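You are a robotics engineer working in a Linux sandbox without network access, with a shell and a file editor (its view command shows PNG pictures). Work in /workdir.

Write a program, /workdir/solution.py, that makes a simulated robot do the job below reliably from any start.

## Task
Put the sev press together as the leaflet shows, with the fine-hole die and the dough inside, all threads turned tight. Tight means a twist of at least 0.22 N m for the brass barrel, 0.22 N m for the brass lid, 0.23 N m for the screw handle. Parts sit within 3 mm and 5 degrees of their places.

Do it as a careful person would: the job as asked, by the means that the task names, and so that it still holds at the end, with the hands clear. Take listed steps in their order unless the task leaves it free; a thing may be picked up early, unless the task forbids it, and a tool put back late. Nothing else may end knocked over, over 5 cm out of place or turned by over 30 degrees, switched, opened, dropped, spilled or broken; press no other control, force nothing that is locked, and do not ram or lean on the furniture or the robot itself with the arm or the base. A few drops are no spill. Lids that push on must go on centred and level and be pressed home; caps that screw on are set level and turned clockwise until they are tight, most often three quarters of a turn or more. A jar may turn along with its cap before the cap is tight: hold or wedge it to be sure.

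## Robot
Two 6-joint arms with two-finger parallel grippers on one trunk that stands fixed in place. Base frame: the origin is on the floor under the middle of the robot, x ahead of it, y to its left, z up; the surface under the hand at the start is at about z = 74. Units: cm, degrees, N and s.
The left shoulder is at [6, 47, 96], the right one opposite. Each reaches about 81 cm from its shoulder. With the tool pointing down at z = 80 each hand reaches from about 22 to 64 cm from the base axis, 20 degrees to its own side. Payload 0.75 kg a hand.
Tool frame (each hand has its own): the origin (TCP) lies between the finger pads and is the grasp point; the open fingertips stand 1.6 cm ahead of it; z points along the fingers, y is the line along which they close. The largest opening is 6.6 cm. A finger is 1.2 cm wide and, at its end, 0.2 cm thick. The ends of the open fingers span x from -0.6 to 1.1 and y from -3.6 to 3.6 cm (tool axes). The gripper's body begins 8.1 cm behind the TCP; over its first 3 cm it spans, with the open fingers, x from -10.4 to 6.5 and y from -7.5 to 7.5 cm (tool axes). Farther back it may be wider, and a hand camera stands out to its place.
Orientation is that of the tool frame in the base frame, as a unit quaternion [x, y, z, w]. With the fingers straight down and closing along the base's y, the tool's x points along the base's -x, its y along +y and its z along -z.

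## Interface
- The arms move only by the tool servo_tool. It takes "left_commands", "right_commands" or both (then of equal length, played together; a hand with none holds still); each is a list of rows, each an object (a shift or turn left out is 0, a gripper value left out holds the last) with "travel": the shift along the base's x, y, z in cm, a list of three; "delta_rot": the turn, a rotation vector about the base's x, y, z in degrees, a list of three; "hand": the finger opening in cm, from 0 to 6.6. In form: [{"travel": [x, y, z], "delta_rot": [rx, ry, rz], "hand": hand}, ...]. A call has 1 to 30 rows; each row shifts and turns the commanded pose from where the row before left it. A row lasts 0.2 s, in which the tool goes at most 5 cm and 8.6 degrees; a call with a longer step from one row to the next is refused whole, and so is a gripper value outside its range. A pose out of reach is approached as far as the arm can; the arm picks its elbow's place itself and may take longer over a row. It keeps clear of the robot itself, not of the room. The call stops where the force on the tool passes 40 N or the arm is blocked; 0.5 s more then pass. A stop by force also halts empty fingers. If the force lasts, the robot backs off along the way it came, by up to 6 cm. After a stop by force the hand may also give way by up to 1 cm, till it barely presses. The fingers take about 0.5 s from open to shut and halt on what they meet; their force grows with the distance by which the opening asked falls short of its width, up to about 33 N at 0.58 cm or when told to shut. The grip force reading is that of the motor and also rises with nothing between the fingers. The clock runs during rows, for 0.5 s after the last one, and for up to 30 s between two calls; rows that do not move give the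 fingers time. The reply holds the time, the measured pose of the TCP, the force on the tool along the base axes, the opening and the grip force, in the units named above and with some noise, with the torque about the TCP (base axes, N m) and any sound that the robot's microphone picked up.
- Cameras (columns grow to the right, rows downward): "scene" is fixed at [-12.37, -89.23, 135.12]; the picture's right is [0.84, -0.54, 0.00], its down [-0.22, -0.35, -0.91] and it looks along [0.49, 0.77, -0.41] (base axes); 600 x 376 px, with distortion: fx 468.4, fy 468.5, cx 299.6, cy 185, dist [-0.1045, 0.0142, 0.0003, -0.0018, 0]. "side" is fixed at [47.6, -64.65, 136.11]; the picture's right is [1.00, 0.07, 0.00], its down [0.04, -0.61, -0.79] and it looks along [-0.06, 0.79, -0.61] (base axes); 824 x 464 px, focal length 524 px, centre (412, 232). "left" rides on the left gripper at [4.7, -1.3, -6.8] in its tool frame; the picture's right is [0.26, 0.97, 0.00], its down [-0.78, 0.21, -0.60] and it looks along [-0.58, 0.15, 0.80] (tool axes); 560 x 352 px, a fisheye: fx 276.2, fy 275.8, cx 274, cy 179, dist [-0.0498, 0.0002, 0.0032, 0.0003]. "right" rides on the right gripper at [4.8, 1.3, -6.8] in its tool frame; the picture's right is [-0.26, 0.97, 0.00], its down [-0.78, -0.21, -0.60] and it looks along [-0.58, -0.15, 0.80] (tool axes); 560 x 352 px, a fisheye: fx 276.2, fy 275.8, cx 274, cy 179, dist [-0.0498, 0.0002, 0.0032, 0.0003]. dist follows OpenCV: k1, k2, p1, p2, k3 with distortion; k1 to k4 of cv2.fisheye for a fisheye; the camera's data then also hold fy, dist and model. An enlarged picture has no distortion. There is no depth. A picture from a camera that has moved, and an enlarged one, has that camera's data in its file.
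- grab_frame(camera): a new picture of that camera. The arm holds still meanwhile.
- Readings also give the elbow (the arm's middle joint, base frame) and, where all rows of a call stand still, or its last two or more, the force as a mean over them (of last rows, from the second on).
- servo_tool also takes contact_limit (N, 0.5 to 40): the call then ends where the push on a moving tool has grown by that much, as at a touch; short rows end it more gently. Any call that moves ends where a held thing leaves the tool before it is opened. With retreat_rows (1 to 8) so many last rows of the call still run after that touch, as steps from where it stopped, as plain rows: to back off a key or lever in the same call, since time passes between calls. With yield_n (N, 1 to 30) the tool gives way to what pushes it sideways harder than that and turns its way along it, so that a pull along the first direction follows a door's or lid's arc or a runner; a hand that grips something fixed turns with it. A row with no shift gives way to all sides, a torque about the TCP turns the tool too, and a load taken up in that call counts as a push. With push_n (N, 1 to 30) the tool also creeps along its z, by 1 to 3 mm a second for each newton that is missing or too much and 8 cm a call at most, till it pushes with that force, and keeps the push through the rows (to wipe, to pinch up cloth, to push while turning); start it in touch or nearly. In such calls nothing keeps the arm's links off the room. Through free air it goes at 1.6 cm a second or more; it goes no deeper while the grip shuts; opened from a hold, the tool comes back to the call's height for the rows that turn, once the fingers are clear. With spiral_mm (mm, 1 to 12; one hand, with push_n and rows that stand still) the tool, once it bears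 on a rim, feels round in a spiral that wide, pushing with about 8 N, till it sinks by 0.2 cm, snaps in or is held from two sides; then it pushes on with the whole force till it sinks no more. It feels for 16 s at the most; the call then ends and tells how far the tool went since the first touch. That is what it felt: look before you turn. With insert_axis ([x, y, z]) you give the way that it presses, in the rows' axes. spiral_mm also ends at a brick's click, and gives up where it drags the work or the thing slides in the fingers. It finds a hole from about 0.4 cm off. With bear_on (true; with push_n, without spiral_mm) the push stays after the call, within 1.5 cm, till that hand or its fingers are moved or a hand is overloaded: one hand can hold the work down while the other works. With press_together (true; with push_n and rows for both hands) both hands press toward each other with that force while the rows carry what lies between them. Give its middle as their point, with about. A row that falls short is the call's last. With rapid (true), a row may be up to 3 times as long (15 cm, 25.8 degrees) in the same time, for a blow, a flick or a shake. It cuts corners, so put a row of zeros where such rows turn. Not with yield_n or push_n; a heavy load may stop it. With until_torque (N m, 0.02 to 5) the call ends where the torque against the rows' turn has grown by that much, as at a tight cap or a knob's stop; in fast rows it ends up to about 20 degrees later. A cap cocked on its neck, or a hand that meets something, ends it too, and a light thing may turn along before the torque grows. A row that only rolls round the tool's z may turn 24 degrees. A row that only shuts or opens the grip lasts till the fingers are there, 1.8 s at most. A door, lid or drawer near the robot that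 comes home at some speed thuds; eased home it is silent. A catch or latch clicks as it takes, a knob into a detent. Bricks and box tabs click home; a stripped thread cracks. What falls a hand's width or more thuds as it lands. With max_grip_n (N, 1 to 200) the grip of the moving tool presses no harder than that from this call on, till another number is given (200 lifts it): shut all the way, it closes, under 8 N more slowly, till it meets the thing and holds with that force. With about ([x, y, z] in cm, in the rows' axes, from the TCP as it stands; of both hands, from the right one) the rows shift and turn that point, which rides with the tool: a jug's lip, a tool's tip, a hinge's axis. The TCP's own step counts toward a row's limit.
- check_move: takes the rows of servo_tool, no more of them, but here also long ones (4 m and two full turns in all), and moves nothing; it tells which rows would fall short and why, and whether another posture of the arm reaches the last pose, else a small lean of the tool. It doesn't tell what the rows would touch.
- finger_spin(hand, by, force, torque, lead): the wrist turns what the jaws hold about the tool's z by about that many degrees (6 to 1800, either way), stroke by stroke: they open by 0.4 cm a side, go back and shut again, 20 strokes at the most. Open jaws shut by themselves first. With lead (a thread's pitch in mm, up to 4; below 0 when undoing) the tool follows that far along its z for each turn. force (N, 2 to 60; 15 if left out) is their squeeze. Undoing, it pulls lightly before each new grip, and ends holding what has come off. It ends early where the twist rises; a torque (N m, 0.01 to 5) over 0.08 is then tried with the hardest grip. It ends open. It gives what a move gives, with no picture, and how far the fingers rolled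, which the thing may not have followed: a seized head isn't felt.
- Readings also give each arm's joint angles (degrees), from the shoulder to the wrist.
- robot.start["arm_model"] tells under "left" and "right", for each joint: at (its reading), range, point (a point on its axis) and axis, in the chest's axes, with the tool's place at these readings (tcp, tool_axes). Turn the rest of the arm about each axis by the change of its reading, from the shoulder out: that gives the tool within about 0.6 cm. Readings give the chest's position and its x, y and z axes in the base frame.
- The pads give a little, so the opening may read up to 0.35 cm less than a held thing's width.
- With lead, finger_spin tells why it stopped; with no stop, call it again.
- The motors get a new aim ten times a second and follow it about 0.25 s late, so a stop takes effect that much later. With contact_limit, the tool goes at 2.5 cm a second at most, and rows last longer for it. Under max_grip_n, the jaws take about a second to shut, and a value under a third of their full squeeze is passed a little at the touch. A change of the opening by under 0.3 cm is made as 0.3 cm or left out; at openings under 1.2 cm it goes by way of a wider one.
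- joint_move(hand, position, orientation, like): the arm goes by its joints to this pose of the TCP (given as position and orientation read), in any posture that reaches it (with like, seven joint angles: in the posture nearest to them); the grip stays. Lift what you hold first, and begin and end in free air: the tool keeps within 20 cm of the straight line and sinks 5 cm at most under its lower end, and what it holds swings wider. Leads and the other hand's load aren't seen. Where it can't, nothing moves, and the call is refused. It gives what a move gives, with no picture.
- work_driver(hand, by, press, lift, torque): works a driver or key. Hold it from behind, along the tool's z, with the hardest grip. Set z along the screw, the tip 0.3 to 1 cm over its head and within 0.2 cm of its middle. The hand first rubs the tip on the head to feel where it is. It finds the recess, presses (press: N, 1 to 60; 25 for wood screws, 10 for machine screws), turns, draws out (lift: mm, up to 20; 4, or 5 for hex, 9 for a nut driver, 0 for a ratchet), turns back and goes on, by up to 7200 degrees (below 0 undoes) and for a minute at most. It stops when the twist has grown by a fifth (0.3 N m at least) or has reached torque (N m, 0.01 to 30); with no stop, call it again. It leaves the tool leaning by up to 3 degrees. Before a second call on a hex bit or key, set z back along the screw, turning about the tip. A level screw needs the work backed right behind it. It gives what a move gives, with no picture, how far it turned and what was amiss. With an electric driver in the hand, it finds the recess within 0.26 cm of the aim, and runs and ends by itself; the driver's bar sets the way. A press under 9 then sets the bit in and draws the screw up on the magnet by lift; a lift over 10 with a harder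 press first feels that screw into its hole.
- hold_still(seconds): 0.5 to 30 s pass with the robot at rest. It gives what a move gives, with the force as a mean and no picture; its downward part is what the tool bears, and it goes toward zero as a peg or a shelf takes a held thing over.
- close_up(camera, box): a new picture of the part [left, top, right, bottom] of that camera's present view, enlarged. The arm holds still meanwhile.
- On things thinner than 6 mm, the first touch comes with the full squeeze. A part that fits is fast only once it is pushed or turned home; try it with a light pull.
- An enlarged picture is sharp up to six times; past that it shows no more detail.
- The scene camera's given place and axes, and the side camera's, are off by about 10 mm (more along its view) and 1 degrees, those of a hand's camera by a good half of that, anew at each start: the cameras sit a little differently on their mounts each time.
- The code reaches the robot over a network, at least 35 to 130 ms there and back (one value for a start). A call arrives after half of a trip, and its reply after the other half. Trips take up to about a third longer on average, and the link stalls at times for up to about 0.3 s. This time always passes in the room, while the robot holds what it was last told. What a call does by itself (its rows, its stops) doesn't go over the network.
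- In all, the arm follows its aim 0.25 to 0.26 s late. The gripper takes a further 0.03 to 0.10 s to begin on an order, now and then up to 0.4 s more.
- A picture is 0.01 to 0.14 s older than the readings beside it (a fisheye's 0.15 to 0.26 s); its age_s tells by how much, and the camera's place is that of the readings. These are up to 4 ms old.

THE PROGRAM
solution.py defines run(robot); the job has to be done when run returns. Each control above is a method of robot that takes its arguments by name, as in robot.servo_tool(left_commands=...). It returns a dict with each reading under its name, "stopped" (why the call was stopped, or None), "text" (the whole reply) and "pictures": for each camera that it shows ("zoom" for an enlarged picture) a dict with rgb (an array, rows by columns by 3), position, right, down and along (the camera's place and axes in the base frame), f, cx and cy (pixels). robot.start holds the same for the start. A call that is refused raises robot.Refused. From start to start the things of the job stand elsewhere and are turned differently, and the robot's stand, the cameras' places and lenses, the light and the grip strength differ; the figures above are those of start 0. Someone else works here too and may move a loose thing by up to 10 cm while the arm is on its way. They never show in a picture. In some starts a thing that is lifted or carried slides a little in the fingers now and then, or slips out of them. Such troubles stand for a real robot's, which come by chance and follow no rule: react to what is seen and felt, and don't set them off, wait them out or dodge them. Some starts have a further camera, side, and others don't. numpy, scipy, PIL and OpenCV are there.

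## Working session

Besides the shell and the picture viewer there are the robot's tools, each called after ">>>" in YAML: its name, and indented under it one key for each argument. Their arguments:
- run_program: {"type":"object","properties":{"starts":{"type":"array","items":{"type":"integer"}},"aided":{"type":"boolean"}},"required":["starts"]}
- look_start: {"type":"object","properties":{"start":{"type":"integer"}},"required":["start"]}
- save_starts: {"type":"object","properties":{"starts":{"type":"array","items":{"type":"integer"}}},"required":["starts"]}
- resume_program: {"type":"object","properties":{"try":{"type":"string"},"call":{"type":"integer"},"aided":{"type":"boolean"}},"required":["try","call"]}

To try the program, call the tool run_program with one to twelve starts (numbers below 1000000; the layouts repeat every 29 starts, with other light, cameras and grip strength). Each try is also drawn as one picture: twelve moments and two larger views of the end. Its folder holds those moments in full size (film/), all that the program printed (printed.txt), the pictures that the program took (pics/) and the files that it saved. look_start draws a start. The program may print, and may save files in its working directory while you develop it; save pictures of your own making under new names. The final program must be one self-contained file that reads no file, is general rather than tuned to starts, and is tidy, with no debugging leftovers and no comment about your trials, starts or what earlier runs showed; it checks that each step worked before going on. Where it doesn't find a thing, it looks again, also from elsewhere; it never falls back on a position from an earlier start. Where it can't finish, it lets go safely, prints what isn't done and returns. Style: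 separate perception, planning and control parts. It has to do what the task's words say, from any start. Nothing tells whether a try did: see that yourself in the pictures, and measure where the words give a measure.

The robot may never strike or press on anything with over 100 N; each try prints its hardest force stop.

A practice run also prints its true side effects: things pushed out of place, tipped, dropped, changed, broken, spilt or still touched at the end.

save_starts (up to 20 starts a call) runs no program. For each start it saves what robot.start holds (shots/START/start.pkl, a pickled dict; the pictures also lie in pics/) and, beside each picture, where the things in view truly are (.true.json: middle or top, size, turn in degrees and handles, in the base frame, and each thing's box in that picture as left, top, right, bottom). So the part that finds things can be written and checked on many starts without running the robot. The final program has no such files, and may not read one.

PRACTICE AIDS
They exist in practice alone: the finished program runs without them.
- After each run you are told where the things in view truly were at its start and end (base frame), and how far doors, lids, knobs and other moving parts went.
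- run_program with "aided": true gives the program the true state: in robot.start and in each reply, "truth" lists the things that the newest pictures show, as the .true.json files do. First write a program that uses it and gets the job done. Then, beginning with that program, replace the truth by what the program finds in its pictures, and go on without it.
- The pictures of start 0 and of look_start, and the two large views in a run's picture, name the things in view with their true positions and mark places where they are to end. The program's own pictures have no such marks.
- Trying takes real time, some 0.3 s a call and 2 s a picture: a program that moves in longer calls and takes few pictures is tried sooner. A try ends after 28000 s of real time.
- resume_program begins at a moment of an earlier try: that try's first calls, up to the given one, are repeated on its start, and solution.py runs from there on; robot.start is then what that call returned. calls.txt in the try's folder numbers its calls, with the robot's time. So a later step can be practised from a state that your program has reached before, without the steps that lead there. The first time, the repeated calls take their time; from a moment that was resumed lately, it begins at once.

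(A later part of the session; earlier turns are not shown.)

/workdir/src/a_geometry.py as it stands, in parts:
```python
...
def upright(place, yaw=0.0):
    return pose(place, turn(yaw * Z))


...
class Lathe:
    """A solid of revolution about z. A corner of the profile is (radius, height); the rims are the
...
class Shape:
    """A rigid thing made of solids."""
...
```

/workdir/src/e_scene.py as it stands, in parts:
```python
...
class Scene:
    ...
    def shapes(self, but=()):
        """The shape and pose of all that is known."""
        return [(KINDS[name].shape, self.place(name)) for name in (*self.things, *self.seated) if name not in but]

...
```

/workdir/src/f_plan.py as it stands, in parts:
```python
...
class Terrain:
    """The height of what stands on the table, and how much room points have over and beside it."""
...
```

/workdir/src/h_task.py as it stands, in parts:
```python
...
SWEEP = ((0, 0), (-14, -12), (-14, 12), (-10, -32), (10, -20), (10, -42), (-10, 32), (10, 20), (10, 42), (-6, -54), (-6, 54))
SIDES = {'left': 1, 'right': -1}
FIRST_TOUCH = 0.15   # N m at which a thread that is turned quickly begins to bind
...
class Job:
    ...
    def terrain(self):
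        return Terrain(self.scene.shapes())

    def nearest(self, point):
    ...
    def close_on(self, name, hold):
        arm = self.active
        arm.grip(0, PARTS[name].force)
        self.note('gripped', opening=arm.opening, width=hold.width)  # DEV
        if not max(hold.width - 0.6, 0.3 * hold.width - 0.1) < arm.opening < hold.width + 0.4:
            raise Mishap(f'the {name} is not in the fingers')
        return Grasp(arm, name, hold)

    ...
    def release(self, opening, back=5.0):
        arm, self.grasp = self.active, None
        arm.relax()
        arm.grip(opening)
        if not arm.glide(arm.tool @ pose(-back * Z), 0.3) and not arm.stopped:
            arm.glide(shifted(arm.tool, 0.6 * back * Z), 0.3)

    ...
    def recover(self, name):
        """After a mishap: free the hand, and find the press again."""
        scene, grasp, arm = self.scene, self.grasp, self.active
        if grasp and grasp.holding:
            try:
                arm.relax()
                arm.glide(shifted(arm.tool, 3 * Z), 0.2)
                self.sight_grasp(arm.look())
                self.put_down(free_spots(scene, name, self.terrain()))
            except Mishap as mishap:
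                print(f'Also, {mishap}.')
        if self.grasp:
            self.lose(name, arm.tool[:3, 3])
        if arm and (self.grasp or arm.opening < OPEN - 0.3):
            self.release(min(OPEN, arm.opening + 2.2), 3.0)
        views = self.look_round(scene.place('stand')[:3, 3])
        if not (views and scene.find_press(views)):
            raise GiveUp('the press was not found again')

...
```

```bash
cd /workdir; python3 - <<'E'
p='/workdir/src/h_task.py'; s=open(p).read()
s=s.replace("max(hold.width - 0.6, 0.3 * hold.width - 0.1)","max(hold.width - 0.6, 0.5 * hold.width)")
s=s.replace('''        return Terrain(self.scene.shapes())
''','''        """All that is known to be in the way, and the ground round where a lost part was last seen."""
        known = [*self.scene.things, *self.scene.seated, self.grasp and self.grasp.name]
        lost = [(SOMEWHERE, upright((*point[:2], TABLE))) for name, point in self.last_seen.items() if name not in known]
        return Terrain(self.scene.shapes() + lost)
''')
s=s.replace("SIDES = {","SOMEWHERE = Shape(Lathe([(0, 0), (13, 0), (13, 7), (0, 7)], []))\nSIDES = {")
s=s.replace('''        if arm and (self.grasp or arm.opening < OPEN - 0.3):
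            self.release(min(OPEN, arm.opening + 2.2), 3.0)
''','''        if arm:
            self.release(min(OPEN, arm.opening + 2.2 * (arm.opening < 1 or bool(self.grasp) or name in scene.seated)), 4.0)
''')
open(p,'w').write(s)
E
```

```text
(no output)
```

>>> run_program:
  starts: [0,2,9,14,19,25]
  aided: true

```text
start 0: the program ran to its end; ended at 1426 s after 759 calls; force stops 0; side effects: none; picture: runs/032_start0/film.png
truly, at the start (base frame, cm): press stand middle [46.2, 11.8, 77.2], turned -67.0 degrees; catch dish middle [40.6, 40.1, 76.3], turned -89.0 degrees; brass yoke middle [52.2, 36.8, 76.2], turned -89.0 degrees; fine-hole die middle [25.7, 24.5, 75.4], turned 64.0 degrees; dough roll middle [54.5, -6.0, 77.8], turned -77.0 degrees; brass piston middle [42.0, -7.0, 76.7], turned -90.0 degrees; brass barrel middle [53.1, -23.4, 77.5], turned 10.0 degrees; brass lid middle [41.3, -16.5, 77.0], turned -90.0 degrees; screw handle middle [58.7, -13.8, 74.9], turned -16.0 degrees; star die middle [29.5, 32.4, 75.7], turned -89.0 degrees; die board middle [41.2, 36.6, 74.5], turned -89.0 degrees; barrel board middle [42.5, -12.0, 76.1], turned -90.0 degrees; leaflet middle [75.2, 14.8, 87.3], turned -91.0 degrees
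truly, at the end (base frame, cm): press stand middle [46.2, 11.8, 77.2], turned -67.0 degrees; catch dish middle [46.3, 11.8, 76.5], turned 52.0 degrees; brass yoke middle [46.2, 11.8, 79.6], turned 113.0 degrees; fine-hole die middle [46.1, 11.8, 81.0], turned -151.0 degrees; dough roll middle [46.3, 11.9, 83.3], turned 165.0 degrees; brass piston middle [46.2, 11.9, 87.8], turned -118.0 degrees; brass barrel middle [46.2, 11.8, 83.9], turned -131.0 degrees; brass lid middle [46.2, 11.8, 89.2], turned -152.0 degrees; screw handle middle [58.7, -13.8, 74.9], turned -16.0 degrees; napkin middle [40.6, -47.9, 75.5], its own corners [[43.2, -45.4, 74.0], [47.6, -51.4, 75.9], [42.0, -61.0, 74.1], [29.5, -38.8, 74.1]], 38% lying open; star die middle [29.5, 32.4, 75.7], turned -89.0 degrees; die board middle [41.2, 36.6, 74.5], turned -89.0 degrees
49 Trying again: the dish is not where it was.
182 Trying again: the barrel is not where it was.
202 Trying again: the barrel is not where it was.
259 Trying again: the barrel is not in its place.
345 Trying again: the barrel is not seen to be down.
378 Trying again: the dough is not in the fingers.
640 Trying again: there is no way to take the handle.
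656 Trying again: there is no way to take the handle.
673 Trying again: there is no way to take the handle.
690 Trying again: there is no way to take the handle.
707 Trying again: there is no way to take the handle.
724 Trying again: there is no way to take the handle.
741 Trying again: there is no way to take the handle.
758 Giving up: the handle could not be fitted.
759 Not done: handle.

start 2: the program ran to its end; ended at 1401 s after 853 calls; force stops 0; side effects: none; picture: runs/032_start2/film.png
truly, at the start (base frame, cm): press stand middle [40.3, -1.2, 77.2], turned -84.0 degrees; catch dish middle [38.0, 27.5, 76.3], turned -90.0 degrees; brass yoke middle [40.2, 15.2, 76.2], turned -175.0 degrees; fine-hole die middle [29.3, 39.6, 74.7], turned -139.0 degrees; dough roll middle [49.8, -24.3, 77.8], turned -5.0 degrees; brass piston middle [37.0, -22.0, 76.7], turned -90.0 degrees; brass barrel middle [48.4, -35.0, 78.0], turned -2.0 degrees; brass lid middle [36.3, -31.5, 77.0], turned -90.0 degrees; screw handle middle [42.4, -14.3, 76.0], turned -173.0 degrees; star die middle [26.7, 20.0, 75.7], turned -90.0 degrees; barrel board middle [37.5, -27.0, 76.1], turned -90.0 degrees; die board middle [38.5, 24.0, 74.5], turned -90.0 degrees; leaflet middle [66.0, -3.1, 87.3], turned -86.0 degrees
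truly, at the end (base frame, cm): press stand middle [40.3, -1.3, 77.2], turned -84.0 degrees; catch dish middle [40.4, -1.3, 76.5], turned 74.0 degrees; brass yoke middle [40.3, -1.3, 79.6], turned 96.0 degrees; fine-hole die middle [40.3, -1.3, 81.0], turned 22.0 degrees; dough roll middle [40.3, -1.1, 83.3], turned 33.0 degrees; brass piston middle [40.3, -1.3, 87.8], turned 59.0 degrees; brass barrel middle [40.3, -1.3, 83.9], turned -143.0 degrees; brass lid middle [40.3, -1.3, 89.2], turned 52.0 degrees; screw handle middle [39.3, -18.5, 75.6], turned 172.0 degrees; napkin middle [35.7, -62.9, 75.5], its own corners [[38.2, -60.4, 74.0], [42.6, -66.4, 75.9], [37.0, -76.0, 74.1], [24.5, -53.9, 74.1]], 38% lying open; barrel board middle [37.5, -27.0, 76.1], turned -90.0 degrees; die board middle [38.5, 24.0, 74.5], turned -90.0 degrees; star die middle [26.7, 20.0, 75.7], turned -90.0 degrees
174 Trying again: the barrel is not where it was.
226 Trying again: the barrel is not in its place.
376 The barrel turns on past the end of its thread.
383 Trying again: the dough is not where it was.
724 Trying again: the handle is not where it was.
758 Trying again: the right arm found no way.
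761 Also, the handle can not be put down there.
777 Trying again: there is no way to take the handle.
792 Trying again: there is no way to take the handle.
807 Trying again: there is no way to take the handle.
822 Trying again: there is no way to take the handle.
837 Trying again: there is no way to take the handle.
852 Giving up: the handle could not be fitted.
853 Not done: handle.

start 9: the program ran to its end; ended at 1205 s after 695 calls; force stops 0; side effects: none; picture: runs/032_start9/film.png
truly, at the start (base frame, cm): press stand middle [41.4, -3.4, 77.2], turned -101.0 degrees; catch dish middle [38.0, 27.5, 76.3], turned -90.0 degrees; brass yoke middle [44.6, 15.7, 76.2], turned -5.0 degrees; fine-hole die middle [27.1, 7.5, 74.7], turned 125.0 degrees; dough roll middle [45.6, -41.1, 76.8], turned -127.0 degrees; brass piston middle [37.0, -22.0, 76.7], turned -90.0 degrees; brass barrel middle [57.0, -47.9, 77.0], turned 102.0 degrees; brass lid middle [36.3, -31.5, 77.0], turned -90.0 degrees; screw handle middle [22.7, -19.0, 75.0], turned 7.0 degrees; barrel board middle [37.5, -27.0, 76.1], turned -90.0 degrees; star die middle [26.7, 20.0, 75.7], turned -90.0 degrees; die board middle [38.5, 24.0, 74.5], turned -90.0 degrees; napkin middle [35.6, -62.9, 75.5], its own corners [[38.2, -60.4, 74.0], [42.6, -66.4, 75.9], [37.0, -76.0, 74.1], [24.5, -53.9, 74.1]], 38% lying open
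truly, at the end (base frame, cm): press stand middle [41.5, -3.3, 77.2], turned -102.0 degrees; catch dish middle [41.4, -3.3, 76.5], turned 54.0 degrees; brass yoke middle [41.5, -3.3, 79.6], turned -102.0 degrees; fine-hole die middle [41.5, -3.3, 81.0], turned -12.0 degrees; dough roll middle [41.4, -3.1, 83.3], turned 67.0 degrees; brass piston middle [41.4, -3.3, 87.8], turned 66.0 degrees; brass barrel middle [41.5, -3.3, 84.0], turned -64.0 degrees; brass lid middle [41.5, -3.3, 89.5], turned -82.0 degrees; screw handle middle [22.7, -19.0, 75.0], turned 7.0 degrees; napkin middle [35.6, -62.9, 75.5], its own corners [[38.2, -60.4, 74.0], [42.6, -66.4, 75.9], [37.0, -76.0, 74.1], [24.5, -53.9, 74.1]], 38% lying open; barrel board middle [37.5, -27.0, 76.1], turned -90.0 degrees; die board middle [38.5, 24.0, 74.5], turned -90.0 degrees; star die middle [26.7, 20.0, 75.7], turned -90.0 degrees
182 Trying again: the barrel is not where it was.
353 The barrel turns on past the end of its thread.
586 The lid turns on past the end of its thread.
589 Trying again: there is no way to take the handle.
604 Trying again: there is no way to take the handle.
619 Trying again: there is no way to take the handle.
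634 Trying again: there is no way to take the handle.
649 Trying again: there is no way to take the handle.
664 Trying again: there is no way to take the handle.
679 Trying again: there is no way to take the handle.
694 Giving up: the handle could not be fitted.
695 Not done: handle.

start 14: the program ran to its end; ended at 1750 s after 1043 calls; force stops 0; side effects: none; picture: runs/032_start14/film.png
truly, at the start (base frame, cm): press stand middle [44.9, -8.2, 77.2], turned -86.0 degrees; catch dish middle [41.1, 22.4, 76.3], turned -93.0 degrees; brass yoke middle [52.4, 18.2, 76.2], turned -93.0 degrees; fine-hole die middle [40.6, 8.3, 75.7], turned 179.0 degrees; dough roll middle [58.3, -18.6, 76.1], turned 178.0 degrees; brass piston middle [42.0, -27.0, 76.7], turned -90.0 degrees; brass barrel middle [52.4, -41.3, 77.8], turned -147.0 degrees; brass lid middle [41.3, -36.5, 77.0], turned -90.0 degrees; screw handle middle [31.2, -12.7, 75.2], turned 65.0 degrees; star die middle [29.4, 15.5, 75.7], turned -93.0 degrees; die board middle [41.4, 18.8, 74.5], turned -93.0 degrees; barrel board middle [42.5, -32.0, 76.1], turned -90.0 degrees; leaflet middle [74.1, -3.8, 87.3], turned -81.0 degrees
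truly, at the end (base frame, cm): press stand middle [45.0, -8.1, 77.2], turned -86.0 degrees; catch dish middle [44.9, -8.2, 76.5], turned -11.0 degrees; brass yoke middle [45.0, -8.2, 79.6], turned -86.0 degrees; fine-hole die middle [44.9, -8.2, 81.0], turned 178.0 degrees; dough roll middle [44.9, -8.3, 83.3], turned -153.0 degrees; brass piston middle [45.0, -8.2, 87.8], turned 16.0 degrees; brass barrel middle [45.0, -8.2, 83.9], turned 160.0 degrees; brass lid middle [45.0, -8.2, 89.3], turned 3.0 degrees; screw handle middle [45.0, -8.2, 94.4], turned 131.0 degrees; barrel board middle [42.5, -32.0, 76.1], turned -90.0 degrees; napkin middle [40.7, -67.9, 75.5], its own corners [[43.2, -65.4, 74.0], [47.6, -71.4, 75.9], [42.0, -81.0, 74.1], [29.5, -58.9, 74.1]], 38% lying open; star die middle [29.4, 15.5, 75.7], turned -93.0 degrees; die board middle [41.4, 18.8, 74.5], turned -93.0 degrees
47 Trying again: the dish is not where it was.
206 Trying again: the die can not be put in as it is held.
236 Trying again: the die is not in the fingers.
300 Trying again: the barrel is not where it was.
318 Trying again: the barrel is not where it was.
572 Trying again: the right arm was stopped on its way.
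674 Trying again: the press is not where it was.
810 The lid turns on past the end of its thread.
830 Trying again: the right arm was stopped on its way.
846 Trying again: there is no way to take the handle.
937 Trying again: the press is not where it was.
946 Trying again: the press is not where it was.
955 Trying again: the press is not where it was.
967 Trying again: the press is not where it was.
979 Trying again: the press is not where it was.
991 Trying again: the press is not where it was.
1000 Trying again: the press is not where it was.
1012 Trying again: the press is not where it was.
1021 Trying again: the press is not where it was.
1033 Trying again: the press is not where it was.
1042 Giving up: the handle could not be fitted.
1043 Not done: handle.

start 19: the program ran to its end; ended at 2780 s after 1823 calls; force stops 0; side effects: none; picture: runs/032_start19/film.png
truly, at the start (base frame, cm): press stand middle [56.0, -0.4, 77.2], turned -87.0 degrees; catch dish middle [53.3, 32.0, 76.3], turned -90.0 degrees; brass yoke middle [65.2, 38.8, 76.2], turned 94.0 degrees; fine-hole die middle [53.5, 16.9, 75.5], turned 55.0 degrees; dough roll middle [39.8, -13.6, 77.8], turned -66.0 degrees; brass piston middle [51.3, -17.8, 76.7], turned -89.0 degrees; brass barrel middle [50.4, -35.4, 77.6], turned -87.0 degrees; brass lid middle [50.6, -27.3, 77.0], turned -89.0 degrees; screw handle middle [40.2, 3.0, 75.2], turned -24.0 degrees; star die middle [42.0, 24.5, 75.7], turned -90.0 degrees; barrel board middle [51.8, -22.8, 76.1], turned -89.0 degrees; die board middle [53.8, 28.5, 74.5], turned -90.0 degrees
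truly, at the end (base frame, cm): press stand middle [55.9, -0.4, 77.2], turned -87.0 degrees; catch dish middle [56.0, -0.5, 76.5], turned -72.0 degrees; brass yoke middle [55.9, -0.4, 79.6], turned 92.0 degrees; fine-hole die middle [56.0, -0.4, 81.0], turned 89.0 degrees; dough roll middle [55.9, -0.3, 83.3], turned 40.0 degrees; brass piston middle [55.8, -0.5, 87.8], turned -48.0 degrees; brass barrel middle [55.9, -0.4, 83.9], turned -160.0 degrees; brass lid middle [55.9, -0.4, 89.2], turned -129.0 degrees; screw handle middle [55.9, -0.4, 93.6], turned 158.0 degrees; napkin middle [50.7, -57.9, 75.5], its own corners [[53.2, -55.4, 74.0], [57.6, -61.4, 75.9], [52.0, -71.0, 74.1], [39.5, -48.9, 74.1]], 38% lying open; star die middle [42.0, 24.5, 75.7], turned -90.0 degrees; die board middle [53.8, 28.5, 74.5], turned -90.0 degrees; barrel board middle [51.8, -22.8, 76.1], turned -89.0 degrees
truly, parts that move: brown carton front bottom flap turns from 90 (shut) to 0 (open) degrees: 0 at the start, 0 to 0 on the way, 0 at the end
210 Trying again: the die can not be put in as it is held.
213 Also, the die can not be put down there.
230 Trying again: there is no way to take the die.
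290 Trying again: the die is not in its place.
345 Trying again: the die is not in its place.
413 Trying again: the barrel is not where it was.
824 Trying again: the piston is not in the fingers.
1646 Trying again: the handle is not seen to be down.
1681 Trying again: the handle could not be reached.
1715 Trying again: the handle is not seen to be down.
1748 Trying again: the handle is not seen to be down.
1785 Trying again: the handle is not seen to be down.
1823 The press is put together.

start 25: the program ran to its end; ended at 1640 s after 1003 calls; force stops 0; side effects: none; picture: runs/032_start25/film.png
truly, at the start (base frame, cm): press stand middle [40.9, 1.5, 77.2], turned -106.0 degrees; catch dish middle [41.1, 32.3, 76.3], turned -89.0 degrees; brass yoke middle [55.0, 34.5, 76.2], turned 88.0 degrees; fine-hole die middle [36.8, 17.2, 75.6], turned 172.0 degrees; dough roll middle [26.6, 2.2, 76.8], turned -175.0 degrees; brass piston middle [42.0, -17.0, 76.7], turned -90.0 degrees; brass barrel middle [55.3, -25.5, 77.8], turned 125.0 degrees; brass lid middle [41.3, -26.5, 77.0], turned -90.0 degrees; screw handle middle [50.9, -1.1, 75.2], turned 44.0 degrees; star die middle [29.9, 24.6, 75.7], turned -89.0 degrees; barrel board middle [42.5, -22.0, 76.1], turned -90.0 degrees; die board middle [41.6, 28.8, 74.5], turned -89.0 degrees
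truly, at the end (base frame, cm): press stand middle [40.8, 1.6, 77.2], turned -106.0 degrees; catch dish middle [40.9, 1.6, 76.5], turned 39.0 degrees; brass yoke middle [40.8, 1.7, 79.6], turned 74.0 degrees; fine-hole die middle [40.8, 1.6, 81.0], turned -150.0 degrees; dough roll middle [40.6, 1.6, 83.3], turned -106.0 degrees; brass piston middle [40.8, 1.7, 87.8], turned -28.0 degrees; brass barrel middle [40.8, 1.7, 83.9], turned -37.0 degrees; brass lid middle [40.8, 1.7, 89.2], turned -16.0 degrees; screw handle middle [50.8, -1.8, 75.2], turned 41.0 degrees; napkin middle [40.6, -57.9, 75.5], its own corners [[43.2, -55.4, 74.0], [47.6, -61.4, 75.9], [42.0, -71.0, 74.1], [29.5, -48.9, 74.1]], 38% lying open; star die middle [29.9, 24.6, 75.7], turned -89.0 degrees; die board middle [41.6, 28.8, 74.5], turned -89.0 degrees; barrel board middle [42.5, -22.0, 76.1], turned -90.0 degrees
50 Trying again: the dish is not where it was.
69 Trying again: the dish is not where it was.
159 Trying again: the die can not be put in as it is held.
162 Also, the die can not be put down there.
213 Trying again: the right arm found no way.
233 Trying again: the barrel is not where it was.
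455 The barrel turns on past the end of its thread.
514 Trying again: the piston left the fingers.
541 Trying again: the piston left the fingers.
768 Trying again: the press is not where it was.
872 The lid turns on past the end of its thread.
875 Trying again: there is no way to take the handle.
905 Trying again: the right arm found no way.
908 Also, the handle can not be put down there.
926 Trying again: there is no way to take the handle.
942 Trying again: there is no way to take the handle.
957 Trying again: there is no way to take the handle.
972 Trying again: there is no way to take the handle.
987 Trying again: there is no way to take the handle.
1002 Giving up: the handle could not be fitted.
1003 Not done: handle.
```

```bash
cd /workdir; ls; wc -l src/*.py dev/*.py
```

```text
dev
pics
runs
shots
solution.py
src
start0
   230 src/a_geometry.py
    79 src/b_kinematics.py
    83 src/c_models.py
   256 src/d_vision.py
   343 src/e_scene.py
   288 src/f_plan.py
   162 src/g_control.py
   512 src/h_task.py
    10 dev/arc1.py
    40 dev/basic.py
    42 dev/cal1.py
    41 dev/calfit.py
    40 dev/col.py
    20 dev/common.py
    19 dev/det1.py
    17 dev/det2.py
    76 dev/devjob.py
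    22 dev/devkit.py
    35 dev/errfit.py
    20 dev/fing.py
    11 dev/geo_view.py
    70 dev/geofit.py
    65 dev/geofit2.py
    14 dev/gv.py
    25 dev/hf.py
    18 dev/hf2.py
    19 dev/hf3.py
     8 dev/hl.py
    11 dev/leaf.py
    15 dev/mont.py
    12 dev/offv.py
    56 dev/old_kin.py
    11 dev/ortho.py
    28 dev/plan1.py
    23 dev/plan2.py
     9 dev/reach.py
    16 dev/sv.py
    15 dev/tr.py
    21 dev/watchdog.py
  2782 total
```

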